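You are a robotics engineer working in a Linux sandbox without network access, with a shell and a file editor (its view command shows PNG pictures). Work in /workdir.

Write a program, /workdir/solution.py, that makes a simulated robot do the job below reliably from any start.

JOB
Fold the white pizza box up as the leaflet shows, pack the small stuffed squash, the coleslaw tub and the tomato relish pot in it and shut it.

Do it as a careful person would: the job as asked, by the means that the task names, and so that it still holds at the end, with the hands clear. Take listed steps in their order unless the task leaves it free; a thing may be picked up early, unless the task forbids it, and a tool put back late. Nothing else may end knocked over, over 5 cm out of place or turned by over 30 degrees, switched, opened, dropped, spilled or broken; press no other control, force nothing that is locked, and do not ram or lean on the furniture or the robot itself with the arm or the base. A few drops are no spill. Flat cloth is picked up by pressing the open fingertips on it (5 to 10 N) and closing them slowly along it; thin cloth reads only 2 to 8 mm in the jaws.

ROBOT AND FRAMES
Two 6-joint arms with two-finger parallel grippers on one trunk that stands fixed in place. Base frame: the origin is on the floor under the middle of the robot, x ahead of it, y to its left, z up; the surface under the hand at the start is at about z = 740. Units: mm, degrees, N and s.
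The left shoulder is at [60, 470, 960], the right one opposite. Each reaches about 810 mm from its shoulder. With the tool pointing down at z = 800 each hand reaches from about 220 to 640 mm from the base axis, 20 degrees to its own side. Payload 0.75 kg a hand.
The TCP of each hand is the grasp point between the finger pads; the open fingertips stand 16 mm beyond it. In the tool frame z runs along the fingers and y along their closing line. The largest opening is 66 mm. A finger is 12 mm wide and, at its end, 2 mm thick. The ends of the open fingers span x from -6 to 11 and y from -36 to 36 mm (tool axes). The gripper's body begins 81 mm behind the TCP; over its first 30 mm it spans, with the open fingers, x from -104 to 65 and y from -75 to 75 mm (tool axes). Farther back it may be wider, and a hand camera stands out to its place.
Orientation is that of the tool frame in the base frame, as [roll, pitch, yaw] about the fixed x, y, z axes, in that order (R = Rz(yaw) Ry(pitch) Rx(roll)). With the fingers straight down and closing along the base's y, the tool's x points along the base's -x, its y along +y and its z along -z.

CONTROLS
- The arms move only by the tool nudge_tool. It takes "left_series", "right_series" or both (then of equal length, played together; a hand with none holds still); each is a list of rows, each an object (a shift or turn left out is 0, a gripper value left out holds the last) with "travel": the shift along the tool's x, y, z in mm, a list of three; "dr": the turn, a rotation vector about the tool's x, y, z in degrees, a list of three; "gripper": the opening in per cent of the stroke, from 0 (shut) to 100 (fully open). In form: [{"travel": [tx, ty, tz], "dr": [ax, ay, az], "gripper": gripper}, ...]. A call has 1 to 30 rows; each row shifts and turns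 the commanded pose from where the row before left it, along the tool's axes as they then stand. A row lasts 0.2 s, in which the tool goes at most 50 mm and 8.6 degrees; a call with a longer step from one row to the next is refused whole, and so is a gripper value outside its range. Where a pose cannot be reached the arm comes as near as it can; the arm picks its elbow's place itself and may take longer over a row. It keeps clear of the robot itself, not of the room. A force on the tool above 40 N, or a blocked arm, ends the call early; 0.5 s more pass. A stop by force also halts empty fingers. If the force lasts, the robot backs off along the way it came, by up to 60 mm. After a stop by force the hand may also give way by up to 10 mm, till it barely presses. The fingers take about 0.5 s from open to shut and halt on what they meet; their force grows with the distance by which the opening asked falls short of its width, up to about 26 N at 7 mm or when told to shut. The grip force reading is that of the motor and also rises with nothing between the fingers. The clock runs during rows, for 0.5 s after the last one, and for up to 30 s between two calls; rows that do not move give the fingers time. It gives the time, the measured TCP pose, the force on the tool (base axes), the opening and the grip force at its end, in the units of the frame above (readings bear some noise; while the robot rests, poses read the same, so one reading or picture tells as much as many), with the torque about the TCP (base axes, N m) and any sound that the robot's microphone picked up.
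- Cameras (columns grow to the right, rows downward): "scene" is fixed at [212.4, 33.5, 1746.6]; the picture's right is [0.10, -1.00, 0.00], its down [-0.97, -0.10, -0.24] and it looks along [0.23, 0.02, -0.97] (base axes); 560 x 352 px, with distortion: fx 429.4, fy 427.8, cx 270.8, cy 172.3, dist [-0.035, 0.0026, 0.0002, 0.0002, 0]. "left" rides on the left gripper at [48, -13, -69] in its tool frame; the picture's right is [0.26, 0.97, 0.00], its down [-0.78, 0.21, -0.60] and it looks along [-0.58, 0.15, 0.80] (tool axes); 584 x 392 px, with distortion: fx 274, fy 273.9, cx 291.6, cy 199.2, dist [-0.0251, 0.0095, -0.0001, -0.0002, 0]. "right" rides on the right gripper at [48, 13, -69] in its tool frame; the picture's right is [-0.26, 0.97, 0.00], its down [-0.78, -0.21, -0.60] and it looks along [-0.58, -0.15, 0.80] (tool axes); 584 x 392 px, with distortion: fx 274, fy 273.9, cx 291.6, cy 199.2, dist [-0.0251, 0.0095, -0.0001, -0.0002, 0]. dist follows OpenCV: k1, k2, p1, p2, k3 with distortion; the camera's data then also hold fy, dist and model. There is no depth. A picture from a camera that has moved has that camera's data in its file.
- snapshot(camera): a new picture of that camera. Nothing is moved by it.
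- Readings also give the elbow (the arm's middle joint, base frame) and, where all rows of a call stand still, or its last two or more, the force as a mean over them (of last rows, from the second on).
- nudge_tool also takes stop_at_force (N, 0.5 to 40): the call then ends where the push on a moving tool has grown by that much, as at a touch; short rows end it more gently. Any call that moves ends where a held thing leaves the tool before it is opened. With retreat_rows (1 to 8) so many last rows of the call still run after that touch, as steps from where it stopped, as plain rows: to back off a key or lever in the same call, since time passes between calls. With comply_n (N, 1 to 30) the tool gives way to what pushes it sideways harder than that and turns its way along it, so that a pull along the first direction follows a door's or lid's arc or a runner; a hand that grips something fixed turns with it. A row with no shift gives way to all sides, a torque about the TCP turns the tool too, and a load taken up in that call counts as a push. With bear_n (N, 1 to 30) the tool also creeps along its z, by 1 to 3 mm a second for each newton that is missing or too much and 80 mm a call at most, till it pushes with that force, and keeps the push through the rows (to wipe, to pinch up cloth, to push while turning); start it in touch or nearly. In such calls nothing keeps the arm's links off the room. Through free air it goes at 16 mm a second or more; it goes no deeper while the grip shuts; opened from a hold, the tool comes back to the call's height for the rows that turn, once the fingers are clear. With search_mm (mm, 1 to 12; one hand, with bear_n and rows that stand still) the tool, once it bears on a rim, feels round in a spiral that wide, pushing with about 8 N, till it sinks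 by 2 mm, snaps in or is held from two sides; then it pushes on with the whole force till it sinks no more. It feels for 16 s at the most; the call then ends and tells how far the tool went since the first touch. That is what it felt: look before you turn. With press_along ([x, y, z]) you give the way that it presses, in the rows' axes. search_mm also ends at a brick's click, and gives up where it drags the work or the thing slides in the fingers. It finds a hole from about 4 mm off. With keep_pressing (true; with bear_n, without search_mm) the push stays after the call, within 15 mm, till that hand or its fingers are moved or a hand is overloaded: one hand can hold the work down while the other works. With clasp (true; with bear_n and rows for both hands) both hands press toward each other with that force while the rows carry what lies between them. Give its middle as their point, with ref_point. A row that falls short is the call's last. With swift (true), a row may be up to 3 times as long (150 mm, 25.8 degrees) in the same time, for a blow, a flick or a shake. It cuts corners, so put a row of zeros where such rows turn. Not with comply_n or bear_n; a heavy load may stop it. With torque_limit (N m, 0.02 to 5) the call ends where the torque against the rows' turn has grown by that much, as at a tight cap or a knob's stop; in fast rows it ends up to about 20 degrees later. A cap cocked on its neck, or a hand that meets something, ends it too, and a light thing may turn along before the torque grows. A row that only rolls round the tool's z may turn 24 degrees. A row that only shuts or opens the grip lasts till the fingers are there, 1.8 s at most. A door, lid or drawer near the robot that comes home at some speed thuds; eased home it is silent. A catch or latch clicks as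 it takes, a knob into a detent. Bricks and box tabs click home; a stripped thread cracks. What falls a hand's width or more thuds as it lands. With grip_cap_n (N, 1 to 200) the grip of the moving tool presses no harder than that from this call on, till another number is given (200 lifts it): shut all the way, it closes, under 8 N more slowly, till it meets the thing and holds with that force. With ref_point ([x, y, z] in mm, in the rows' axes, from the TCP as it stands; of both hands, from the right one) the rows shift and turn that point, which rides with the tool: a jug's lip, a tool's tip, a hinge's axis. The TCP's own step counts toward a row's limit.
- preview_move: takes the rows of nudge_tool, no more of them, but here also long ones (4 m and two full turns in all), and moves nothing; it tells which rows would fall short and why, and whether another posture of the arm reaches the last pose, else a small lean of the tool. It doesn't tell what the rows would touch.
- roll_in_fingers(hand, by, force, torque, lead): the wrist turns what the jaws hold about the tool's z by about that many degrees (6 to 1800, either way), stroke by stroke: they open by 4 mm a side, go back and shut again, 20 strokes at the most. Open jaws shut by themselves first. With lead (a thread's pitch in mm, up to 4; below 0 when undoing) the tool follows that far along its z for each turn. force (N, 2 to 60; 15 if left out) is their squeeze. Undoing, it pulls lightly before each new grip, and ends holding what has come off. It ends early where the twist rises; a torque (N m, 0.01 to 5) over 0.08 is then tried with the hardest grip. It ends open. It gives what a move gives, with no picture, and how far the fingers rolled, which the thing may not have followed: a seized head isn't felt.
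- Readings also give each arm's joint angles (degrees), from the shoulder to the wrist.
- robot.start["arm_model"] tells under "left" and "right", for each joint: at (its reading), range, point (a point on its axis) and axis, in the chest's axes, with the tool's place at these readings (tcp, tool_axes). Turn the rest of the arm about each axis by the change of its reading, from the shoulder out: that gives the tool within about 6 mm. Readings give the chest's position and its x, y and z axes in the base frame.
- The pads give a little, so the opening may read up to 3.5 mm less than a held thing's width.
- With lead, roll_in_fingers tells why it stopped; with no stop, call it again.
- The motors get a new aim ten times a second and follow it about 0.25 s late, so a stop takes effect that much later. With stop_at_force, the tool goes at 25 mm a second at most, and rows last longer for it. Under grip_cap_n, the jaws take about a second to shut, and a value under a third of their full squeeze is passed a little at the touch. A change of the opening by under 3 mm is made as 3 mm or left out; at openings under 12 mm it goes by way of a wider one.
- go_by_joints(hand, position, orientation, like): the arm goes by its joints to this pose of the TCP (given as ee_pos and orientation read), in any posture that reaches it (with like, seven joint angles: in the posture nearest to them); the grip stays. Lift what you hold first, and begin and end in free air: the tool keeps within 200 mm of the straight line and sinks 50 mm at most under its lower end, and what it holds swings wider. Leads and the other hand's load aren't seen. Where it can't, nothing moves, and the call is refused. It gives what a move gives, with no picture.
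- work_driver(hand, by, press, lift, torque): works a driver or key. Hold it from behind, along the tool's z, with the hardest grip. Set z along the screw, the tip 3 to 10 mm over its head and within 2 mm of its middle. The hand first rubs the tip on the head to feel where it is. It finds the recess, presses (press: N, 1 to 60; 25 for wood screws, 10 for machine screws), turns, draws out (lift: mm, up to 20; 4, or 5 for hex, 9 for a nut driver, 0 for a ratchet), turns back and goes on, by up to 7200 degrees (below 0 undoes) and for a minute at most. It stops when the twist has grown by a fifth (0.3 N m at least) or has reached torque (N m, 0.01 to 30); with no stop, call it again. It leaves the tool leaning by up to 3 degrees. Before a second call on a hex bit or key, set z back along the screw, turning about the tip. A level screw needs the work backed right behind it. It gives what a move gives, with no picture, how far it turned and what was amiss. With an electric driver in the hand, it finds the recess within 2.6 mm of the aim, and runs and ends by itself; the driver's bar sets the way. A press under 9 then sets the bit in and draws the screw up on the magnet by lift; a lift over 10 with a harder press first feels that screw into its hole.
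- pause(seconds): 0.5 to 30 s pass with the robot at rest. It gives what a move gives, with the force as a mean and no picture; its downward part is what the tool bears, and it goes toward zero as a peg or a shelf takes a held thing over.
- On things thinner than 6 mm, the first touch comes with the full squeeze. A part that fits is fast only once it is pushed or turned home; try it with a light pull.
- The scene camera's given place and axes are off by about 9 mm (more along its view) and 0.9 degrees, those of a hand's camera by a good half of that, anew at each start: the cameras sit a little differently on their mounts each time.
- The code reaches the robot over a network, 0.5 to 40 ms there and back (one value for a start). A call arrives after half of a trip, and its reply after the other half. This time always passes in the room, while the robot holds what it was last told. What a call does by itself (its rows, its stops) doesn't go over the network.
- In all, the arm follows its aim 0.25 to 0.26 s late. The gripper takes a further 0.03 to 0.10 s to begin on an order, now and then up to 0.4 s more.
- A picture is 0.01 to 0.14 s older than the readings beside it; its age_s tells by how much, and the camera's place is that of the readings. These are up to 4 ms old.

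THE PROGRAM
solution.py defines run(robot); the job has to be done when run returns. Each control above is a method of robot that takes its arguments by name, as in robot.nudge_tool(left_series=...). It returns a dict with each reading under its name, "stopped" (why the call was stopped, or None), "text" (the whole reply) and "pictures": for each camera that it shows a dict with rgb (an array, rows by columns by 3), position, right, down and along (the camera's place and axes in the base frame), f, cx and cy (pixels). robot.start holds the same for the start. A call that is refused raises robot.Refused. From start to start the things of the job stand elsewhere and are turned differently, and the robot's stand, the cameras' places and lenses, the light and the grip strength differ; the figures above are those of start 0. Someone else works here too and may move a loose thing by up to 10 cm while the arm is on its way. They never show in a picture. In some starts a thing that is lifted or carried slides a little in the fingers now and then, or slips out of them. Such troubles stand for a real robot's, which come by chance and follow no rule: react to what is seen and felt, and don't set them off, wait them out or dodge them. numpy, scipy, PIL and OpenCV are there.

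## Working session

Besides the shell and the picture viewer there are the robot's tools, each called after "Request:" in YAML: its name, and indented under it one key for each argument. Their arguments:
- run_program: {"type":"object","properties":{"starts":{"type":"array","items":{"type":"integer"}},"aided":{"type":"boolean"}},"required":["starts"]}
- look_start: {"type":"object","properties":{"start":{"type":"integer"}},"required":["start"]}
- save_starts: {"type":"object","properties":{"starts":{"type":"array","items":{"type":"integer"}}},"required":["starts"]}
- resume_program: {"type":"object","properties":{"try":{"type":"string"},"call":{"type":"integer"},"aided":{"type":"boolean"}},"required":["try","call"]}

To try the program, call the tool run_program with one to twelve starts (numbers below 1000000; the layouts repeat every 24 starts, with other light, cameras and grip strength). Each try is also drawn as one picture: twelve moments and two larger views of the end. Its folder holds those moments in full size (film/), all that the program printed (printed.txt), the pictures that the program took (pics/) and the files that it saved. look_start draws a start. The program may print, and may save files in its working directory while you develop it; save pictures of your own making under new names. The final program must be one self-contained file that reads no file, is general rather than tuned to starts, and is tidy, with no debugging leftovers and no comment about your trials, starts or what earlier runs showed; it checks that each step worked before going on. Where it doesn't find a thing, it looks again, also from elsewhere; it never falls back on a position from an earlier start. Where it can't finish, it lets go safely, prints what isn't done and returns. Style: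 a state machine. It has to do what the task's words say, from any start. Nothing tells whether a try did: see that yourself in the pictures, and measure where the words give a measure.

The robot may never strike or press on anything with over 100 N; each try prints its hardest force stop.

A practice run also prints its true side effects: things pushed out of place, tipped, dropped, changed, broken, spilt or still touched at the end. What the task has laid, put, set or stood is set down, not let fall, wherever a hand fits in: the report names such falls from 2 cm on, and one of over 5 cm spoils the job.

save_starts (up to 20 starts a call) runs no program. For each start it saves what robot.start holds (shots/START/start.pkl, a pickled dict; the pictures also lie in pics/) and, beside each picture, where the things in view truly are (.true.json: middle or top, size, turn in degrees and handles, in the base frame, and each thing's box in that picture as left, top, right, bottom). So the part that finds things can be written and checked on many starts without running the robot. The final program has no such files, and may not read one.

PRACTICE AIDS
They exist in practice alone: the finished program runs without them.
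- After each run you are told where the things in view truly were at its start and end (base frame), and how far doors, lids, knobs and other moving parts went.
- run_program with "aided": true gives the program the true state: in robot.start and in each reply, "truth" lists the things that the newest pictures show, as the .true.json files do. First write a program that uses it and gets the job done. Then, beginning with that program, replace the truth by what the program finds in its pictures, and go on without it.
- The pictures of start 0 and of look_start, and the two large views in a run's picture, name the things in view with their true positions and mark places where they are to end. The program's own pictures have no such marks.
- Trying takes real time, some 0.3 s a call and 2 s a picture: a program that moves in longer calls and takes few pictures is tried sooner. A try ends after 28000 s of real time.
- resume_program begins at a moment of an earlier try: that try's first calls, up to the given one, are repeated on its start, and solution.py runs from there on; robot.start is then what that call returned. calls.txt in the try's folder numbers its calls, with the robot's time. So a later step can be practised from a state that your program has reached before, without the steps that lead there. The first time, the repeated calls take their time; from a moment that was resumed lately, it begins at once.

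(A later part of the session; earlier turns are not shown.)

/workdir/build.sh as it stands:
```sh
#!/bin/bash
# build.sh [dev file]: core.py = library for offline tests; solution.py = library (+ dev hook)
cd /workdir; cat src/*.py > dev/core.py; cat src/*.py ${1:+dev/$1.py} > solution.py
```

```bash
cd /workdir && cat src/g_fold.py
```

```text
# ---------------------------------------------------------------- folding

class Crease(NamedTuple):
    """How a panel is bent up. Card springs back by about half, so it is bent well past where it is to rest."""
    panel: int
    length: float
    places: tuple  # along the crease
    rest: float  # the least angle at which it has to stay
    goal: float  # of a stroke
    hold: float = 0
    sweep: tuple = ()  # goal, radius and hold of the stroke that folds a panel over once it stands
    beside: tuple = ()
    first: tuple = (30, 12)  # tilt and squeeze of the first stroke, in which only friction holds the edge
    squeeze: float = 9


FRONT_EARS = (NEAR_FRONT_EAR, FAR_FRONT_EAR)
SIDE_CREASES = [Crease(side, 48.6, (0, -45, 45), 79, 132, 0, (165, 30, 8), (EARS[sx, -1], EARS[sx, 1]))
                for sx, side in SIDES.items()]
# Squeezed harder, the roll buckles at the inner wall's crease instead.
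ROLL_CREASE = Crease(TOP, 53, (-10, 15), 71, 135, 2, (150, 28, 3), (INNER, *FRONT_EARS), (44, 8), 8)
# The stroke that takes the front wall upright has to begin from well up.
WALL_CREASE = Crease(FRONT, 51, (-10, 15), 25, 66, beside=(TOP, INNER, NEAR_SIDE, FAR_SIDE, *FRONT_EARS))
UPRIGHT_CREASE = WALL_CREASE._replace(rest=43, goal=86, hold=22)
LID_CREASES = [*(Crease(wing, 40.2, (0, -25, 25), 41, 88, 5) for wing in WINGS.values()),
               Crease(FLAP, 40.5, (0, -45, 45), 95, 125, 0, (178, 27, 3.5))]


class Stroke(Step):
    """The open fingers straddle a crease: the inner one holds the card down, the outer one takes the panel's edge up."""
    PRESS, STEEPEST, DEEPEST = 25, 47, 46
    ASIDE, LOW = 6, 20  # a panel that looks lower than this may be lying flat

    def __init__(self, crease, along, finger):
        panel = PANELS[crease.panel]
        self.crease, self.finger = crease, finger
        self.out, self.axis = panel.out, np.cross(panel.out, Z)
        self.middle = panel.crease + along * self.axis + Z * CARD / 2
        self.inset = 14  # of the inner fingertip, from the crease
        self.keys, self.spots = {1: [self.way(-7, OPEN, aside=self.ASIDE / 2)]}, [self.middle + self.out * (crease.length + 5)]
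        self.inset = 40
        self.keys[1] += [self.way(0, OPEN, up=75), self.way(24, 50), self.way(self.STEEPEST, 40)]

    @classmethod
    def options(cls, crease):
        return [cls(crease, along, finger) for along in crease.places for finger in (1, -1)]

    def way(self, tilt, width, press=0, up=0, aside=0, grip=None):
        return Way(self.middle + self.out * (aside - self.inset) + Z * up, turn(self.axis * tilt) @ frame(-Z, self.out * self.finger),
                   width, -self.finger, -Z * press - self.out * 2 * (press > 20), grip)

    def widest(self, rest):
        """The inset at which the outer finger just clears the edge of a panel at this angle."""
        return OPEN - self.crease.length * (1 if rest < self.LOW else cosd(rest) - .1 * sind(rest))

    def span(self, angle, tilt):
        """The opening with the panel at this angle and its edge on the outer finger, which tapers."""
        length, inset = self.crease.length, self.inset
        height = length * sind(angle - tilt) - inset * sind(tilt)
        return inset * cosd(tilt) + length * cosd(angle - tilt) - .1 * height + CARD / 2 * abs(sind(angle - tilt))

    def carried(self, rest, tilt):
        """The panel's angle if its edge stays where it first met the outer finger."""
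        return tilt + np.degrees(np.arcsin(np.minimum(1, self.inset * sind(tilt) / self.crease.length + sind(rest))))

    def carry_out(self, work):
        hand, crease = work.right, self.crease
        self.inset = min(self.widest(work.box.angles[crease.panel]) - 4, self.DEEPEST)
        work.approach(hand, self.way(0, OPEN, up=work.ceiling(), aside=self.ASIDE))
        level = self.land(work)
        rest = work.box.angles[crease.panel]
        if crease.sweep and rest > 52:
            reached = self.sweep(work, *crease.sweep)
            for ear in set(crease.beside) & set(EARS.values()) if crease in SIDE_CREASES else ():
                work.box = work.box.bent(ear, -9, 5)  # splayed by the floor
        else:
            reached = self.bend(work, rest, level)
        self.straighten(work, rest)
        work.expect(crease.panel, max(rest, .58 * (reached - 8)), crease.beside)
        work.withdraw(hand, [self.way(3, OPEN), self.way(3, OPEN, up=5, aside=-4),
                             self.way(0, OPEN, up=work.ceiling() + 10, aside=-4)], [crease.panel])
        if work.box.angles[crease.panel] < min(rest + 3, crease.rest):
            raise Setback("the card did not come up")

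    def land(self, work):
        """Set the inner fingertip down and check where; returns the tilt at which the stroke begins."""
        hand, aside = work.right, self.ASIDE
        for _ in range(3):
            rest = work.box.angles[self.crease.panel]
            self.inset = min(self.widest(rest) - 4, self.DEEPEST)
            if rest < self.LOW:
                work.home_in(hand, work.placed([self.way(-2, OPEN, up=16, aside=aside), self.way(-7, OPEN, up=11)]))
                level = self.rock(work)
            else:
                work.home_in(hand, work.placed([self.way(0, OPEN, up=10, aside=aside), self.way(0, OPEN, up=6)]))
                work.touch(hand, self.way(0, OPEN, 16))
                work.see(hand, [HELD])
                level = 0
            self.inset = (self.middle - work.box.local(hand.tip(-self.finger))) @ self.out
            if 4 < self.inset < self.widest(work.box.angles[self.crease.panel]) + 1 and (rest >= self.LOW or level < -.6):
                return self.load(work, level, rest < self.LOW)
            work.move(hand, work.placed([self.way(0, OPEN), self.way(0, OPEN, up=10)]))
            aside = 0
        raise Setback("the fingers do not come down across the crease")

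    def rock(self, work):
        """Touch the table with the outer fingertip and the card with the inner; returns the tilt at which both touch."""
        hand = work.right
        work.bear(hand, work.placed([self.way(-7, OPEN, up=5), self.way(-7, OPEN, 20, up=5)]))
        on_table = hand.joints
        work.bear(hand, work.placed([self.way(1, OPEN, 20)]))
        hand.raised(TABLE + CARD - hand.tip(-self.finger)[2])
        work.see(hand, [HELD])
        return np.degrees((hand.tip(self.finger, on_table)[2] - hand.tip(-self.finger)[2]) / OPEN)

    def tilt(self, work):
        along = work.right.pose()[1][:, 2] @ work.box.axes
        return atand(along @ self.out, -along[2])

    def load(self, work, level, flat):
        """Bear on the card, with the outer fingertip right down if the panel is flat; returns the tilt to ask for."""
        asked = level
        work.bear(work.right, work.placed([self.way(asked, OPEN, self.PRESS)]))
        for _ in range(2):
            if flat and self.tilt(work) > level + .4:
                asked -= min(self.tilt(work) - level, 1.5)
                work.bear(work.right, work.placed([self.way(asked, OPEN, self.PRESS)]))
        return asked

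    def bend(self, work, rest, level):
        """Pinch the edge and lean inward about the inner fingertip; returns about how far the panel got."""
        hand, goal = work.right, self.crease.goal
        steepest, squeeze = self.crease.first if rest < 7 else (self.STEEPEST, self.crease.squeeze)
        tilts, slack = np.arange(10, steepest + 1), np.clip(self.inset, 6, 11)
        top = tilts[min(np.searchsorted(self.carried(rest, tilts), goal), len(tilts) - 1)]
        ways = []
        for tilt in np.linspace(level, top, 10):
            angle = min(goal, self.carried(rest, tilt), tilt + max(45, rest + (goal - top - rest) * tilt / top))
            width = self.span(angle, tilt)
            ways.append(self.way(tilt, width - 2 * bool(ways), self.PRESS, grip=max(width - slack, self.span(goal, tilt) - 3)))
        work.bear(hand, work.placed(ways[:1] * 3), grip_cap_n=squeeze * (1 + .1 * min(work.setbacks, 2)))
        if rest < 7:  # the outer finger only gets to the edge while its tip comes off the table
            work.bear(hand, work.placed([self.way(level + more, ways[0].width - 2, self.PRESS, grip=ways[0].grip)
                                         for more in np.linspace(.5, 3, 6)]), each=6)
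        went_on = work.bear(hand, work.placed(ways[1:4]))
        if rest < self.LOW and hand.squeeze < 2:
            return rest  # the edge has slipped from the finger
        if not (went_on and work.bear(hand, work.placed(ways[4:]))):
            return (rest + angle) / 2
        if goal > 100 and angle > top + 42:
            widths = np.linspace(hand.opening, self.span(goal, top), 5)[[1, 2, 3, 4, 4]]
            work.move(hand, work.placed([self.way(top, width, self.PRESS) for width in widths]), swing=6, grip_cap_n=14)
            angle = goal
        if self.crease.hold and angle > goal - 10:
            work.wait(self.crease.hold)
        return angle

    def sweep(self, work, goal, radius, hold):
        """Fold a standing panel over with the outer fingertip on its face."""
        poses = [(15, 62), (28, 54)]
        for angle in np.linspace(110, goal, 6):
            out, up = self.inset + radius * cosd(angle) + 2.4 * sind(angle), radius * sind(angle) - 2.4 * cosd(angle) - 1.4
            poses.append((min(self.STEEPEST, atand(up, out)), np.hypot(out, up)))
        if work.bear(work.right, work.placed([self.way(*pose, self.PRESS - 2) for pose in poses]), grip_cap_n=200):
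            work.wait(hold)
            work.move(work.right, work.placed([self.way(tilt, width + 3, 18) for tilt, width in poses[-2:0:-1]]))
        return goal

    def straighten(self, work, rest):
        """Let the panel spring back and stand the hand upright again, still holding the card down."""
        hand = work.right
        top, width = max(self.tilt(work), 1), hand.opening
        ways = [self.way(top, width, 20, grip=width + 4)]
        for share in np.linspace(1, 0, int(top / 8) + 2)[1:]:
            ways.append(self.way(top * share, OPEN - max(0, 62 - width) * share ** (4 if rest < 7 else 1.4), 18))
        work.move(hand, work.placed(ways))


class WallStroke(Stroke):
    """The front wall is raised by its top corner. Once it is upright, the inner finger eases the roll back open a little."""
    STEEPEST, ASIDE = 45, 12

    def bend(self, work, rest, level):
        reached, hand = super().bend(work, rest, level), work.right
        for side in SIDES.values():
            work.box = work.box.bent(side, min(work.box.angles[side], 78), 5)  # the ears ride up on the wall
        if reached > 76:
            ways = work.placed([self.way(tilt, self.span(reached + 2 * (tilt < 20), tilt), self.PRESS)
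                                for tilt in (40, 33, 26, 19, 12, 6, 3)])
            if work.bear(hand, ways[:4], each=2, grip_cap_n=10) and work.bear(hand, ways[4:], each=2, grip_cap_n=14):
                work.wait(8)
            work.box = work.box.bent(TOP, 64, 5)
        return reached


class Orbit(Step):
    """One fingertip holds the floor down near a corner while the other goes round it and pushes the ear in, low down.

    Places are given from the corner: along the flat ear, inward, and with a lean that keeps the finger off the ear's top.
    """
    ANCHOR, PRESS, HOLD, REST, LEAST = (-30, 25), 23, 3, 66, 54
    PATH = [(12, -26, 6), (29, -4, 14), (30, 4, 14), (29, 12, 14), (25.5, 20, 12), (20, 26.5, 9), (12.5, 32, 6),
            (4, 35, 3), (-5.5, 36, 0), (-16, 33.5, 0)]
    BACK = [(-5.5, 36, 0), (4, 36, 0), (22, 25, 0)]

    def __init__(self, corner, finger):
        self.corner, self.finger = corner, finger
        self.keys = {1: [self.way(self.PATH[0], up=75)] + [self.way(place) for place in self.PATH[:2] + self.PATH[3::3]]}
        self.spots = [self.keys[1][1].point]

    @classmethod
    def options(cls, corner):
        return [cls(corner, finger) for finger in (1, -1)]

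    def way(self, place, press=0, up=0):
        (sx, sy), (along, inward, leaning) = self.corner, place
        anchor = vec(sx * (SIDE_X - self.ANCHOR[1]), sy * (EAR_Y + self.ANCHOR[0]), CARD)
        span = vec(-sx * (inward - self.ANCHOR[1]), sy * (along - self.ANCHOR[0]), 0)
        closing, onward = unit(span), sx * sy * np.cross(Z, unit(span))
        if np.cross(self.finger * closing, -Z) @ onward < 0:
            leaning *= 1.6
        axes = turn(np.cross(closing, Z) * 4.5) @ frame(onward * sind(leaning) - Z * cosd(leaning), self.finger * closing)
        return Way(anchor + Z * (up + 5 * sind(leaning)), axes, min(OPEN, norm(span)), -self.finger, -Z * press)

    def carry_out(self, work):
        hand, ear, first, last = work.right, EARS[self.corner], self.PATH[0], self.BACK[-1]
        work.approach(hand, self.way(first, up=work.ceiling()))
        work.home_in(hand, work.placed([self.way(first, up=8)]))
        work.touch(hand, self.way(first, 16))
        if work.move(hand, work.placed([self.way(place, self.PRESS) for place in self.PATH]), grip_cap_n=200):
            work.wait(self.HOLD)
        work.move(hand, work.placed([self.way(place, self.PRESS - 4) for place in self.BACK]))
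        work.expect(ear, self.REST, [SIDES[self.corner[0]]])
        above = self.way(last, up=work.ceiling())
        work.withdraw(hand, [self.way(last), above, above._replace(width=OPEN)], [ear])


class SecondOrbit(Orbit):
    """A back ear is folded almost onto its side, so that it stays square and the back wall can rise behind it."""
    ANCHOR, PRESS, HOLD, REST, LEAST = (-22, 63), 20, 2.5, 96, 87
    PATH = [(37, 32, 0), (24, 33, 0), (10, 35, 0), (-5, 35, 0), (-18, 32, 0), (-28, 27, 0), (-32, 24, 0)]
    BACK = [(-28, 27, 0), (-18, 32, 0), (-5, 35, 0), (10, 35, 0), (22, 33, 0)]


class Lock(Step):
    """Push the front wall upright, roll its inner wall over the ears and squeeze the tabs into their slots."""
    DRIFTS, REACH, ROLL = (0, 55, 105), 33, 8.2
    WIDE, CLOSE, STRIDE = 48, 36, 21  # openings

    def __init__(self, x, finger):
        self.x, self.finger = x, finger
        self.keys = {1: [self.way(122, 110, -20, OPEN), self.way(30, 50, -20, OPEN), self.way(20, 45, 34, 50),
                         self.way(25, 10, 12, 30)]}

    @classmethod
    def options(cls):
        return [cls(-10, 1), cls(10, -1)]

    def way(self, y, z, tilt, width, press=0, pull=0, outer=False, grip=None):
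        """A waypoint of the inner fingertip, or of the outer one."""
        return Way(vec(self.x, y, z), about(0, tilt) @ frame(-Z, Y * self.finger), width,
                   self.finger if outer else -self.finger, -Z * press - Y * pull, grip)

    def go(self, work, *ways, **options):
        return work.move(work.right, work.placed(ways), step=6, swing=6, **options)

    def where(self, work, outer=False):
        return work.box.local(work.right.tip(self.finger if outer else -self.finger))[1:]

    def carry_out(self, work):
        hand, work.heard = work.right, ""
        if front_stands(work.box):
            work.approach(hand, self.way(WALL_Y + 8, 110, 0, OPEN, outer=True))
            work.glide(hand, work.placed([self.way(WALL_Y + 8, 20, 0, OPEN, outer=True)]))
        else:
            work.approach(hand, self.way(*self.first_touch(work.box) + (13, 45), -20, OPEN))
            if not (self.push_up(work) and (self.roll_over(work) or self.free_ears(work) and self.roll_over(work))):
                self.give_up(work)
                return
        clicked = any(self.seat(work) for _ in range(3))
        work.box = work.box.moved(work.box.axes @ Y * (self.where(work, outer=True)[0] - WALL_Y - 5))
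        rising = self.way(WALL_Y + 6, 110, 0, hand.opening, outer=True)
        if clicked:
            work.box = self.standing(work.box, 96.5, 1.5)
            work.withdraw(hand, [rising, rising._replace(width=OPEN)], [FRONT])
        else:
            work.move(hand, work.placed([rising, rising._replace(width=OPEN)]), free=True)
            work.decide(hand, [self.standing(work.box, 100, 4), self.standing(work.box, 68, 8),
                               self.loose(work.box.moved(work.box.axes @ Y * -20), 25)])

    def give_up(self, work):
        """Let the walls spring back."""
        y, z = self.where(work)
        work.box = self.loose(work.box.moved(work.box.axes @ Y * (y - 52)), 4)
        work.withdraw(work.right, [self.way(52, z + 4, -15, OPEN), self.way(80, 85, -15, OPEN), self.way(95, 115, -10, OPEN)], [FRONT])

    @staticmethod
    def standing(box, inner, doubt):
        for panel in (FRONT, *SIDES.values(), *FRONT_EARS):
            box = box.bent(panel, 89.3, 1.5)
        return box.bent(TOP, 131 - inner / 2, doubt).bent(INNER, inner, doubt)

    @staticmethod
    def loose(box, inner):
        for panel, angle in (*((side, 86) for side in SIDES.values()), *((ear, 80) for ear in FRONT_EARS)):
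            box = box.bent(panel, angle, 6)
        return box.bent(FRONT, 44, 12).bent(TOP, 72, 8).bent(INNER, inner, 3 + inner / 3)

    def first_touch(self, box):
        """A point of the inner wall that leaves the fingertip room to slide toward its edge."""
        wall, inner = box.angles[FRONT], box.angles[[FRONT, TOP, INNER]].sum()
        return vec(WALL_Y + WALL * cosd(wall) + self.REACH * cosd(inner) + 2.4 * sind(inner),
                   CARD / 2 + WALL * sind(wall) + self.REACH * sind(inner) - 2.4 * cosd(inner))

    def push_up(self, work):
        """The inner fingertip draws the box along by the inner wall while it takes that down onto the ears.

        This raises the front wall, and the outer finger closes up behind it. Tells whether it came up far enough.
        """
        (y, z), wide, close = self.first_touch(work.box), self.WIDE, self.CLOSE
        work.home_in(work.right, work.placed([self.way(y + 11, z + 1, -20, wide)]), within=2.5)
        self.go(work, self.way(y - 2, z - 1, -20, wide), self.way(y - 29, z - 4, -20, wide, 1, 1), self.way(y - 48, 62, -20, wide, 2, 1),
                self.way(y - 67, 58, -17, wide, 3, 2), grip_cap_n=200)
        self.go(work, self.way(y - 76, 55, -15, close + 5, 4, 3), self.way(y - 84, 52.5, -12, close, 6, 3))
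        self.go(work, self.way(y - 87, 52, -12, close, 12, 4))
        if self.where(work)[1] > 51:
            self.go(work, self.way(y - 94, 55, -12, close, 6, 4), self.way(y - 104, 51, -12, close, 14, 5))
        return 34 < self.where(work)[1] < 53

    def roll_over(self, work):
        """The inner fingertip takes the inner wall down to the front wall; tells whether nothing was in the way."""
        hand = work.right
        y, z = self.where(work)
        hinge = y + hand.opening - self.ROLL
        hand.settle(-Z * np.clip(hand.force[2], 4, 18) - Y * 2)
        for slope, radius, tilt, press, slack in ((20, 29, -10, 12, 0), (30, 30, -5, 12, 0), (41, 32, 0, 12, 0),
                                                  (54, 34, 2, 12, 0), (67, 35, 3, 10, 0), (80, 33, 4, 7, -2)):
            inward, down = radius * cosd(slope) + 1.4 * sind(slope), radius * sind(slope) - 1.4 * cosd(slope)
            z = min(z, WALL + CARD / 2 - down)
            self.go(work, self.way(hinge - inward, z, tilt, self.ROLL + inward + slack, press, 2 * (slope < 35)), grip_cap_n=200)
            if work.overloaded or self.where(work)[1] > max(z + 3.5, 43):
                return False
        return True

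    def free_ears(self, work):
        """Ears that the inner wall has dragged inward block it. The outer fingertip feels for the wall's top and holds it,
        while the inner one lets them spring back. Tells whether the wall stayed up.
        """
        hand = work.right
        y, z = self.where(work)
        self.go(work, *(self.way(y, z, -12, width, 14, 2) for width in (hand.opening, 30, 26, 22, 22, 22)), grip_cap_n=4)
        (y, z), span = self.where(work), hand.opening
        if span < 24:
            return False
        hand.settle(hand.aim.push)
        over, onto = np.degrees((vec(58, 50.5) - z) / span)
        self.go(work, self.way(y, z, -12, span + 4, 14, 2, grip=span + 4), self.way(y, z, over, span + 4, 14, 2))
        self.go(work, *[self.way(y, z, over, span - 5, 14, 2)] * 2, self.way(y, z, onto, span - 5, 16, 2), grip_cap_n=200)
        y, z = self.where(work, outer=True)
        for ways in ([self.way(y, z, onto - 3, span - 5, 23, 6, True), self.way(y - 3, z, -12, span - 5, 23, 9, True)],
                     [self.way(y - 7, z, -17, self.STRIDE, 23, 9, True)] * 2):
            self.go(work, *ways)
            if self.where(work, outer=True)[1] < min(z - 3.5, 46.5):
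                return False
        self.go(work, self.way(y - 7, z, 0, self.STRIDE, 21, 7, True), self.way(y - 7, z, 8, self.STRIDE, 17, 5, True))
        self.step_off(work)
        return True

    def step_off(self, work):
        """The inner fingertip takes the load over, near its crease, and the outer finger goes back behind the wall."""
        y, z = self.where(work)
        work.right.settle(-Z * 17)
        self.go(work, self.way(y, z - 1, 20, self.STRIDE, 13, 1), self.way(y - 1, z - 1, 34, self.STRIDE, 9, 1))
        z += np.clip(z - 2 - self.where(work)[1], 0, 6) - 1
        self.go(work, self.way(y - 1, z, 34, self.STRIDE, 9, 1), *[self.way(y - 1, z, 34, self.WIDE, 9, 1)] * 2)
        self.go(work, self.way(y + 6, z, -12, self.WIDE, 9, 1))
        self.go(work, self.way(y + 5, z, -12, self.CLOSE, 9, 1))

    def seat(self, work):
        """The tabs jam on the floor short of their slots; rocking the squeezed wall walks them on.

        They sink in when the squeeze is eased; tells whether they were heard to.
        """
        hand, y = work.right, self.where(work, outer=True)[0]
        for tilts in ((5, 5, 5, 5), *[(13, 13, -5, -5, 5)] * 9):
            self.go(work, *(self.way(y, 20, tilt, 12, outer=True, grip=0) for tilt in tilts), grip_cap_n=200)
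            if hand.opening < 9.4 or "click" in work.heard:
                break
        self.go(work, *[self.way(y, 13, 3, 12, outer=True, grip=0)] * 2)
        if "click" not in work.heard:
            self.go(work, *(self.way(y, z, 3, 12, outer=True, grip=0) for z in (16, 16, 14, 12, 11, 11)), grip_cap_n=7)
        y, z = self.where(work, outer=True)
        self.go(work, *[self.way(y + 4, z, 3, 30 if hand.opening < 11.5 else 50, outer=True)] * 3)
        return "click" in work.heard
```

```bash
cd /workdir && ./build.sh hook
```

```text
(no output)
```

Request:
run_program:
  starts: [127,132,133,134,135,136,137,138,139,140,141,142]
  aided: true

```text
start 127: the program ran to its end; ended at 1093 s after 661 calls; force stops 0; side effects: none; picture: runs/113_start127/film.png
truly, at the start (base frame, mm): white pizza box middle [320.0, -24.0, 741.0], turned 179.0 degrees; small stuffed squash middle [415.0, 276.0, 768.0], turned 88.0 degrees; white pizza box inside top [319.0, -26.0, 743.0], turned 179.0 degrees; coleslaw tub middle [535.0, 273.0, 769.0], turned 88.0 degrees; tomato relish pot middle [612.0, 271.0, 765.0], turned 88.0 degrees; cherry cheese board middle [490.0, 274.0, 745.0], turned 88.0 degrees; white pizza box right side middle [193.0, -22.0, 741.0], turned to -0.0 degrees (shut 90.0, open 0.0); white pizza box front wall middle [322.0, 87.0, 741.0], turned to -0.0 degrees (shut 90.0, open 0.0); white pizza box back wall middle [318.0, -135.0, 741.0], turned to -0.0 degrees (shut 90.0, open 0.0); white pizza box wall top middle [322.0, 115.0, 741.0], turned to -0.0 degrees (shut 90.0, open 0.0); white pizza box right front ear middle [196.0, 91.0, 741.0], turned to -0.0 degrees (shut 90.0, open 0.0); white pizza box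 right back ear middle [192.0, -132.0, 741.0], turned to 0.0 degrees (shut 90.0, open 0.0); white pizza box inner wall middle [323.0, 143.0, 741.0], turned to -0.0 degrees (shut 90.0, open 0.0); white pizza box left side middle [446.0, -26.0, 741.0], turned to 0.0 degrees (shut 90.0, open 0.0); white pizza box left front ear middle [448.0, 86.0, 741.0], turned to -0.0 degrees (shut 90.0, open 0.0); white pizza box left back ear middle [443.0, -137.0, 741.0], turned to 0.0 degrees (shut 90.0, open 0.0)
truly, at the end (base frame, mm): white pizza box middle [369.0, -62.0, 741.0], turned 137.0 degrees; small stuffed squash middle [338.0, -30.0, 761.0], turned 136.0 degrees; white pizza box inside top [368.0, -63.0, 743.0], turned 137.0 degrees; coleslaw tub middle [421.0, -70.0, 762.0], turned -40.0 degrees; tomato relish pot middle [369.0, -116.0, 758.0], turned 35.0 degrees; checked napkin middle [553.0, -705.0, 760.0], its own corners [[645.0, -662.0, 741.0], [606.0, -754.0, 741.0], [567.0, -821.0, 756.0], [454.0, -583.0, 741.0]], 30% lying open; cherry cheese board middle [490.0, 274.0, 745.0], turned 88.0 degrees; white pizza box left back ear middle [367.0, -171.0, 765.0], turned to 96.1 degrees (shut 90.0, open 0.0)
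truly, parts that move: white pizza box right side turns from 90 (shut) to 0 (open) degrees: -0 at the start, -0 to 145.3 on the way, 89.8 at the end; white pizza box front wall turns from 90 (shut) to 0 (open) degrees: -0 at the start, -0.2 to 90.5 on the way, 89.4 at the end; white pizza box back wall turns from 90 (shut) to 0 (open) degrees: -0 at the start, -0.4 to 90.7 on the way, 90.3 at the end; white pizza box wall top turns from 90 (shut) to 0 (open) degrees: -0 at the start, -0 to 149.4 on the way, 84.5 at the end; white pizza box right front ear turns from 90 (shut) to 0 (open) degrees: -0 at the start, -20.8 to 121.7 on the way, 89.6 at the end; white pizza box right back ear turns from 90 (shut) to 0 (open) degrees: 0 at the start, -21.1 to 169.8 on the way, 97.1 at the end; white pizza box inner wall turns from 90 (shut) to 0 (open) degrees: -0 at the start, -2.5 to 98.5 on the way, 94.6 at the end; white pizza box left side turns from 90 (shut) to 0 (open) degrees: 0 at the start, 0 to 146.5 on the way, 91.1 at the end

start 132: the program ran to its end; ended at 1051 s after 639 calls; force stops 0; side effects: none; picture: runs/113_start132/film.png
truly, at the start (base frame, mm): white pizza box middle [422.0, -164.0, 741.0], turned -180.0 degrees; small stuffed squash middle [593.0, 152.0, 768.0], turned -86.0 degrees; white pizza box inside top [422.0, -165.0, 743.0], turned -180.0 degrees; coleslaw tub middle [473.0, 145.0, 769.0], turned -86.0 degrees; tomato relish pot middle [396.0, 140.0, 765.0], turned -86.0 degrees; white pizza box right side middle [296.0, -164.0, 741.0], turned to -0.0 degrees (shut 90.0, open 0.0); white pizza box right front ear middle [296.0, -52.0, 741.0], turned to -0.0 degrees (shut 90.0, open 0.0); white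 pizza box inner wall middle [421.0, 3.0, 741.0], turned to -0.0 degrees (shut 90.0, open 0.0); white pizza box front wall middle [422.0, -53.0, 741.0], turned to -0.0 degrees (shut 90.0, open 0.0); cherry cheese board middle [518.0, 147.0, 745.0], turned -86.0 degrees; white pizza box right back ear middle [296.0, -275.0, 741.0], turned to 0.0 degrees (shut 90.0, open 0.0); white pizza box wall top middle [421.0, -25.0, 741.0], turned to -0.0 degrees (shut 90.0, open 0.0); white pizza box back wall middle [422.0, -275.0, 741.0], turned to -0.0 degrees (shut 90.0, open 0.0); white pizza box left side middle [548.0, -163.0, 741.0], turned to 0.0 degrees (shut 90.0, open 0.0); white pizza box left front ear middle [548.0, -51.0, 741.0], turned to -0.0 degrees (shut 90.0, open 0.0); white pizza box right lid wing middle [306.0, -385.0, 741.0], turned to 0.0 degrees (shut 90.0, open 0.0)
truly, at the end (base frame, mm): white pizza box middle [437.0, -133.0, 741.0], turned 121.0 degrees; small stuffed squash middle [406.0, -99.0, 761.0], turned 122.0 degrees; white pizza box inside top [436.0, -134.0, 743.0], turned 121.0 degrees; coleslaw tub middle [486.0, -153.0, 762.0], turned 144.0 degrees; tomato relish pot middle [429.0, -188.0, 758.0], turned 64.0 degrees; white pizza box left back ear middle [406.0, -238.0, 765.0], turned to 94.2 degrees (shut 90.0, open 0.0); white pizza box left lid wing middle [485.0, -219.0, 768.0], turned to 88.0 degrees (shut 90.0, open 0.0); white pizza box left side middle [490.0, -220.0, 766.0], turned to 91.1 degrees (shut 90.0, open 0.0); white pizza box back wall middle [363.0, -178.0, 766.0], turned to 89.0 degrees (shut 90.0, open 0.0)
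truly, parts that move: white pizza box right side turns from 90 (shut) to 0 (open) degrees: -0 at the start, -0 to 148 on the way, 89.8 at the end; white pizza box right front ear turns from 90 (shut) to 0 (open) degrees: -0 at the start, -27.8 to 125.3 on the way, 89.6 at the end; white pizza box inner wall turns from 90 (shut) to 0 (open) degrees: -0 at the start, -2 to 102.5 on the way, 84.3 at the end; white pizza box front wall turns from 90 (shut) to 0 (open) degrees: -0 at the start, -0.2 to 90.4 on the way, 89.5 at the end; white pizza box right back ear turns from 90 (shut) to 0 (open) degrees: 0 at the start, -27.8 to 171.8 on the way, 94.3 at the end; white pizza box wall top turns from 90 (shut) to 0 (open) degrees: -0 at the start, -0 to 139.7 on the way, 94.9 at the end; white pizza box back wall turns from 90 (shut) to 0 (open) degrees: -0 at the start, -1.6 to 90.6 on the way, 89 at the end; white pizza box left side turns from 90 (shut) to 0 (open) degrees: 0 at the start, 0 to 151.1 on the way, 91.1 at the end

start 133: the program ran to its end; ended at 1027 s after 630 calls; force stops 1, the hardest at 40 N; side effects: none; picture: runs/113_start133/film.png
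truly, at the start (base frame, mm): white pizza box middle [411.0, -48.0, 741.0], turned -157.0 degrees; small stuffed squash middle [504.0, 229.0, 768.0], turned -86.0 degrees; white pizza box inside top [412.0, -50.0, 743.0], turned -157.0 degrees; coleslaw tub middle [385.0, 221.0, 769.0], turned -86.0 degrees; tomato relish pot middle [308.0, 216.0, 765.0], turned -86.0 degrees; cherry cheese board middle [430.0, 224.0, 745.0], turned -86.0 degrees; white pizza box right side middle [295.0, -97.0, 741.0], turned to 0.0 degrees (shut 90.0, open 0.0); white pizza box left front ear middle [484.0, 104.0, 741.0], turned to -0.0 degrees (shut 90.0, open 0.0); white pizza box inner wall middle [347.0, 105.0, 741.0], turned to -0.0 degrees (shut 90.0, open 0.0); white pizza box right front ear middle [252.0, 7.0, 741.0], turned to -0.0 degrees (shut 90.0, open 0.0); white pizza box wall top middle [357.0, 80.0, 741.0], turned to -0.0 degrees (shut 90.0, open 0.0); white pizza box right back ear middle [338.0, -199.0, 741.0], turned to 0.0 degrees (shut 90.0, open 0.0); white pizza box front wall middle [368.0, 54.0, 741.0], turned to -0.0 degrees (shut 90.0, open 0.0); white pizza box back wall middle [454.0, -151.0, 741.0], turned to -0.0 degrees (shut 90.0, open 0.0); pizza box leaflet middle [703.0, 52.0, 873.0], turned -90.0 degrees; white pizza box left side middle [528.0, 0.0, 741.0], turned to 0.0 degrees (shut 90.0, open 0.0)
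truly, at the end (base frame, mm): white pizza box middle [401.0, -134.0, 741.0], turned 122.0 degrees; small stuffed squash middle [371.0, -101.0, 761.0], turned 122.0 degrees; white pizza box inside top [399.0, -135.0, 743.0], turned 122.0 degrees; coleslaw tub middle [444.0, -156.0, 762.0], turned 128.0 degrees; tomato relish pot middle [388.0, -191.0, 758.0], turned 117.0 degrees; checked napkin middle [553.0, -704.0, 760.0], its own corners [[645.0, -662.0, 741.0], [606.0, -754.0, 741.0], [567.0, -821.0, 756.0], [454.0, -583.0, 741.0]], 30% lying open; white pizza box left back ear middle [371.0, -239.0, 765.0], turned to 94.8 degrees (shut 90.0, open 0.0); white pizza box left lid wing middle [450.0, -218.0, 770.0], turned to 88.1 degrees (shut 90.0, open 0.0); white pizza box left side middle [454.0, -219.0, 766.0], turned to 91.1 degrees (shut 90.0, open 0.0); cherry cheese board middle [430.0, 224.0, 745.0], turned -86.0 degrees; white pizza box back wall middle [327.0, -180.0, 766.0], turned to 89.5 degrees (shut 90.0, open 0.0)
truly, parts that move: white pizza box right side turns from 90 (shut) to 0 (open) degrees: 0 at the start, 0 to 144.5 on the way, 90.1 at the end; white pizza box left front ear turns from 90 (shut) to 0 (open) degrees: -0 at the start, -27.1 to 122.1 on the way, 89.6 at the end; white pizza box inner wall turns from 90 (shut) to 0 (open) degrees: -0 at the start, -2.8 to 94.6 on the way, 86.9 at the end; white pizza box right front ear turns from 90 (shut) to 0 (open) degrees: -0 at the start, -18.8 to 117.5 on the way, 89.6 at the end; white pizza box wall top turns from 90 (shut) to 0 (open) degrees: -0 at the start, -0 to 149.3 on the way, 92.3 at the end; white pizza box right back ear turns from 90 (shut) to 0 (open) degrees: 0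 at the start, -19.1 to 172 on the way, 97.4 at the end; white pizza box front wall turns from 90 (shut) to 0 (open) degrees: -0 at the start, -0.2 to 90.5 on the way, 89.4 at the end; white pizza box back wall turns from 90 (shut) to 0 (open) degrees: -0 at the start, -0.2 to 90.7 on the way, 89.5 at the end

start 134: the program ran to its end; ended at 1043 s after 635 calls; force stops 2, the hardest at 40 N; side effects: none; picture: runs/113_start134/film.png
truly, at the start (base frame, mm): white pizza box middle [392.0, -203.0, 741.0], turned 169.0 degrees; small stuffed squash middle [360.0, 106.0, 768.0], turned 83.0 degrees; white pizza box inside top [391.0, -204.0, 743.0], turned 169.0 degrees; coleslaw tub middle [479.0, 91.0, 769.0], turned 83.0 degrees; tomato relish pot middle [555.0, 81.0, 765.0], turned 83.0 degrees; white pizza box right side middle [268.0, -179.0, 741.0], turned to 0.0 degrees (shut 90.0, open 0.0); white pizza box right front ear middle [289.0, -69.0, 741.0], turned to -0.0 degrees (shut 90.0, open 0.0); white pizza box front wall middle [413.0, -93.0, 741.0], turned to -0.0 degrees (shut 90.0, open 0.0); white pizza box wall top middle [418.0, -66.0, 741.0], turned to -0.0 degrees (shut 90.0, open 0.0); white pizza box inner wall middle [423.0, -39.0, 741.0], turned to -0.0 degrees (shut 90.0, open 0.0); white pizza box right back ear middle [247.0, -288.0, 741.0], turned to 0.0 degrees (shut 90.0, open 0.0); white pizza box back wall middle [371.0, -312.0, 741.0], turned to -0.0 degrees (shut 90.0, open 0.0); white pizza box left side middle [516.0, -226.0, 741.0], turned to 0.0 degrees (shut 90.0, open 0.0); white pizza box left front ear middle [537.0, -116.0, 741.0], turned to -0.0 degrees (shut 90.0, open 0.0); white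 pizza box left back ear middle [494.0, -335.0, 741.0], turned to 0.0 degrees (shut 90.0, open 0.0); white pizza box right lid wing middle [236.0, -397.0, 741.0], turned to 0.0 degrees (shut 90.0, open 0.0)
truly, at the end (base frame, mm): white pizza box middle [369.0, -131.0, 741.0], turned 121.0 degrees; small stuffed squash middle [341.0, -97.0, 761.0], turned 121.0 degrees; white pizza box inside top [368.0, -132.0, 743.0], turned 121.0 degrees; coleslaw tub middle [361.0, -184.0, 762.0], turned -23.0 degrees; tomato relish pot middle [424.0, -145.0, 758.0], turned -29.0 degrees; white pizza box left back ear middle [339.0, -235.0, 765.0], turned to 97.5 degrees (shut 90.0, open 0.0); white pizza box left side middle [422.0, -218.0, 766.0], turned to 91.1 degrees (shut 90.0, open 0.0); pizza box leaflet middle [682.0, -355.0, 873.0], turned -101.0 degrees; white pizza box back wall middle [295.0, -176.0, 766.0], turned to 88.8 degrees (shut 90.0, open 0.0)
truly, parts that move: white pizza box right side turns from 90 (shut) to 0 (open) degrees: 0 at the start, 0 to 145 on the way, 90.9 at the end; white pizza box right front ear turns from 90 (shut) to 0 (open) degrees: -0 at the start, -20 to 125.7 on the way, 89.6 at the end; white pizza box front wall turns from 90 (shut) to 0 (open) degrees: -0 at the start, -0.2 to 90.5 on the way, 89.4 at the end; white pizza box wall top turns from 90 (shut) to 0 (open) degrees: -0 at the start, -0 to 151.6 on the way, 87.9 at the end; white pizza box inner wall turns from 90 (shut) to 0 (open) degrees: -0 at the start, -2.6 to 99.8 on the way, 91.3 at the end; white pizza box right back ear turns from 90 (shut) to 0 (open) degrees: 0 at the start, -20.3 to 169.5 on the way, 96 at the end; white pizza box back wall turns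 from 90 (shut) to 0 (open) degrees: -0 at the start, -0.4 to 90.7 on the way, 88.8 at the end; white pizza box left side turns from 90 (shut) to 0 (open) degrees: 0 at the start, 0 to 147.4 on the way, 91.1 at the end

start 135: the program ran to its end; ended at 1108 s after 686 calls; force stops 3, the hardest at 40 N; side effects: none; picture: runs/113_start135/film.png
truly, at the start (base frame, mm): white pizza box middle [427.0, -47.0, 741.0], turned -160.0 degrees; small stuffed squash middle [555.0, 247.0, 768.0], turned -105.0 degrees; white pizza box inside top [427.0, -48.0, 743.0], turned -160.0 degrees; coleslaw tub middle [439.0, 277.0, 769.0], turned -105.0 degrees; tomato relish pot middle [365.0, 297.0, 765.0], turned -105.0 degrees; cherry cheese board middle [483.0, 266.0, 745.0], turned -105.0 degrees; white pizza box right side middle [308.0, -90.0, 741.0], turned to 0.0 degrees (shut 90.0, open 0.0); white pizza box right front ear middle [269.0, 15.0, 741.0], turned to -0.0 degrees (shut 90.0, open 0.0); white pizza box inner wall middle [369.0, 110.0, 741.0], turned to -0.0 degrees (shut 90.0, open 0.0); white pizza box front wall middle [388.0, 58.0, 741.0], turned to -0.0 degrees (shut 90.0, open 0.0); white pizza box wall top middle [378.0, 84.0, 741.0], turned to -0.0 degrees (shut 90.0, open 0.0); white pizza box right back ear middle [347.0, -194.0, 741.0], turned to 0.0 degrees (shut 90.0, open 0.0); white pizza box left front ear middle [506.0, 103.0, 741.0], turned to -0.0 degrees (shut 90.0, open 0.0); white pizza box back wall middle [465.0, -151.0, 741.0], turned to -0.0 degrees (shut 90.0, open 0.0); white pizza box left side middle [545.0, -3.0, 741.0], turned to 0.0 degrees (shut 90.0, open 0.0); white pizza box right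 lid wing middle [394.0, -294.0, 741.0], turned to 0.0 degrees (shut 90.0, open 0.0)
truly, at the end (base frame, mm): white pizza box middle [425.0, -138.0, 741.0], turned 116.0 degrees; small stuffed squash middle [397.0, -102.0, 761.0], turned 117.0 degrees; white pizza box inside top [424.0, -139.0, 743.0], turned 116.0 degrees; coleslaw tub middle [465.0, -163.0, 762.0], turned 68.0 degrees; tomato relish pot middle [405.0, -194.0, 758.0], turned 75.0 degrees; checked napkin middle [603.0, -655.0, 760.0], its own corners [[695.0, -612.0, 741.0], [656.0, -704.0, 741.0], [617.0, -771.0, 756.0], [504.0, -533.0, 741.0]], 30% lying open; white pizza box left back ear middle [384.0, -239.0, 765.0], turned to 94.8 degrees (shut 90.0, open 0.0); cherry cheese board middle [483.0, 266.0, 745.0], turned -105.0 degrees; white pizza box left lid wing middle [465.0, -227.0, 768.0], turned to 88.0 degrees (shut 90.0, open 0.0); white pizza box left side middle [469.0, -229.0, 766.0], turned to 91.2 degrees (shut 90.0, open 0.0); white pizza box back wall middle [347.0, -176.0, 766.0], turned to 89.6 degrees (shut 90.0, open 0.0)
truly, parts that move: white pizza box right side turns from 90 (shut) to 0 (open) degrees: 0 at the start, 0 to 147.3 on the way, 91.1 at the end; white pizza box right front ear turns from 90 (shut) to 0 (open) degrees: -0 at the start, -26.5 to 104.8 on the way, 89.6 at the end; white pizza box inner wall turns from 90 (shut) to 0 (open) degrees: -0 at the start, -2.4 to 108.5 on the way, 90.5 at the end; white pizza box front wall turns from 90 (shut) to 0 (open) degrees: -0 at the start, -0.2 to 90.5 on the way, 89.4 at the end; white pizza box wall top turns from 90 (shut) to 0 (open) degrees: -0 at the start, -0 to 140.5 on the way, 88.7 at the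 end; white pizza box right back ear turns from 90 (shut) to 0 (open) degrees: 0 at the start, -26.9 to 170.5 on the way, 96 at the end; white pizza box left front ear turns from 90 (shut) to 0 (open) degrees: -0 at the start, -29.8 to 119.1 on the way, 89.6 at the end; white pizza box back wall turns from 90 (shut) to 0 (open) degrees: -0 at the start, -1.5 to 90.7 on the way, 89.6 at the end

start 136: the program ran to its end; ended at 1021 s after 636 calls; force stops 2, the hardest at 40 N; side effects: none; picture: runs/113_start136/film.png
truly, at the start (base frame, mm): white pizza box middle [346.0, -91.0, 741.0], turned -173.0 degrees; small stuffed squash middle [453.0, 170.0, 768.0], turned -92.0 degrees; white pizza box inside top [347.0, -93.0, 743.0], turned -173.0 degrees; coleslaw tub middle [333.0, 175.0, 769.0], turned -92.0 degrees; tomato relish pot middle [257.0, 178.0, 765.0], turned -92.0 degrees; white pizza box back wall middle [361.0, -201.0, 741.0], turned to -0.0 degrees (shut 90.0, open 0.0); white pizza box right side middle [221.0, -107.0, 741.0], turned to 0.0 degrees (shut 90.0, open 0.0); white pizza box front wall middle [332.0, 19.0, 741.0], turned to -0.0 degrees (shut 90.0, open 0.0); white pizza box left side middle [472.0, -75.0, 741.0], turned to 0.0 degrees (shut 90.0, open 0.0); cherry cheese board middle [378.0, 173.0, 745.0], turned -92.0 degrees; white pizza box wall top middle [328.0, 47.0, 741.0], turned to -0.0 degrees (shut 90.0, open 0.0); white pizza box right back ear middle [236.0, -217.0, 741.0], turned to 0.0 degrees (shut 90.0, open 0.0); white pizza box left back ear middle [486.0, -185.0, 741.0], turned to 0.0 degrees (shut 90.0, open 0.0); white pizza box right front ear middle [207.0, 4.0, 741.0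], turned to -0.0 degrees (shut 90.0, open 0.0); white pizza box inner wall middle [325.0, 74.0, 741.0], turned to -0.0 degrees (shut 90.0, open 0.0); white pizza box left front ear middle [457.0, 37.0, 741.0], turned to -0.0 degrees (shut 90.0, open 0.0)
truly, at the end (base frame, mm): white pizza box middle [360.0, -59.0, 741.0], turned 138.0 degrees; small stuffed squash middle [324.0, -33.0, 761.0], turned 138.0 degrees; white pizza box inside top [359.0, -60.0, 743.0], turned 138.0 degrees; coleslaw tub middle [413.0, -66.0, 762.0], turned 137.0 degrees; tomato relish pot middle [361.0, -120.0, 758.0], turned 82.0 degrees; checked napkin middle [503.0, -754.0, 760.0], its own corners [[595.0, -712.0, 741.0], [556.0, -804.0, 741.0], [517.0, -871.0, 756.0], [404.0, -633.0, 741.0]], 30% lying open; white pizza box left back ear middle [362.0, -167.0, 765.0], turned to 97.5 degrees (shut 90.0, open 0.0)
truly, parts that move: white pizza box back wall turns from 90 (shut) to 0 (open) degrees: -0 at the start, -0.4 to 90.7 on the way, 90.3 at the end; white pizza box right side turns from 90 (shut) to 0 (open) degrees: 0 at the start, 0 to 144.3 on the way, 89.6 at the end; white pizza box front wall turns from 90 (shut) to 0 (open) degrees: -0 at the start, -0.2 to 90.5 on the way, 89.4 at the end; white pizza box left side turns from 90 (shut) to 0 (open) degrees: 0 at the start, 0 to 148.2 on the way, 91 at the end; white pizza box wall top turns from 90 (shut) to 0 (open) degrees: -0 at the start, -0.1 to 141.8 on the way, 83.8 at the end; white pizza box right back ear turns from 90 (shut) to 0 (open) degrees: 0 at the start, -18.6 to 169.8 on the way, 96.9 at the end; white pizza box left back ear turns from 90 (shut) to 0 (open) degrees: 0 at the start, -28.1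 to 170.7 on the way, 97.5 at the end; white pizza box right front ear turns from 90 (shut) to 0 (open) degrees: -0 at the start, -18.3 to 125.6 on the way, 89.6 at the end

start 137: the program ran to its end; ended at 1031 s after 637 calls; force stops 0; side effects: none; picture: runs/113_start137/film.png
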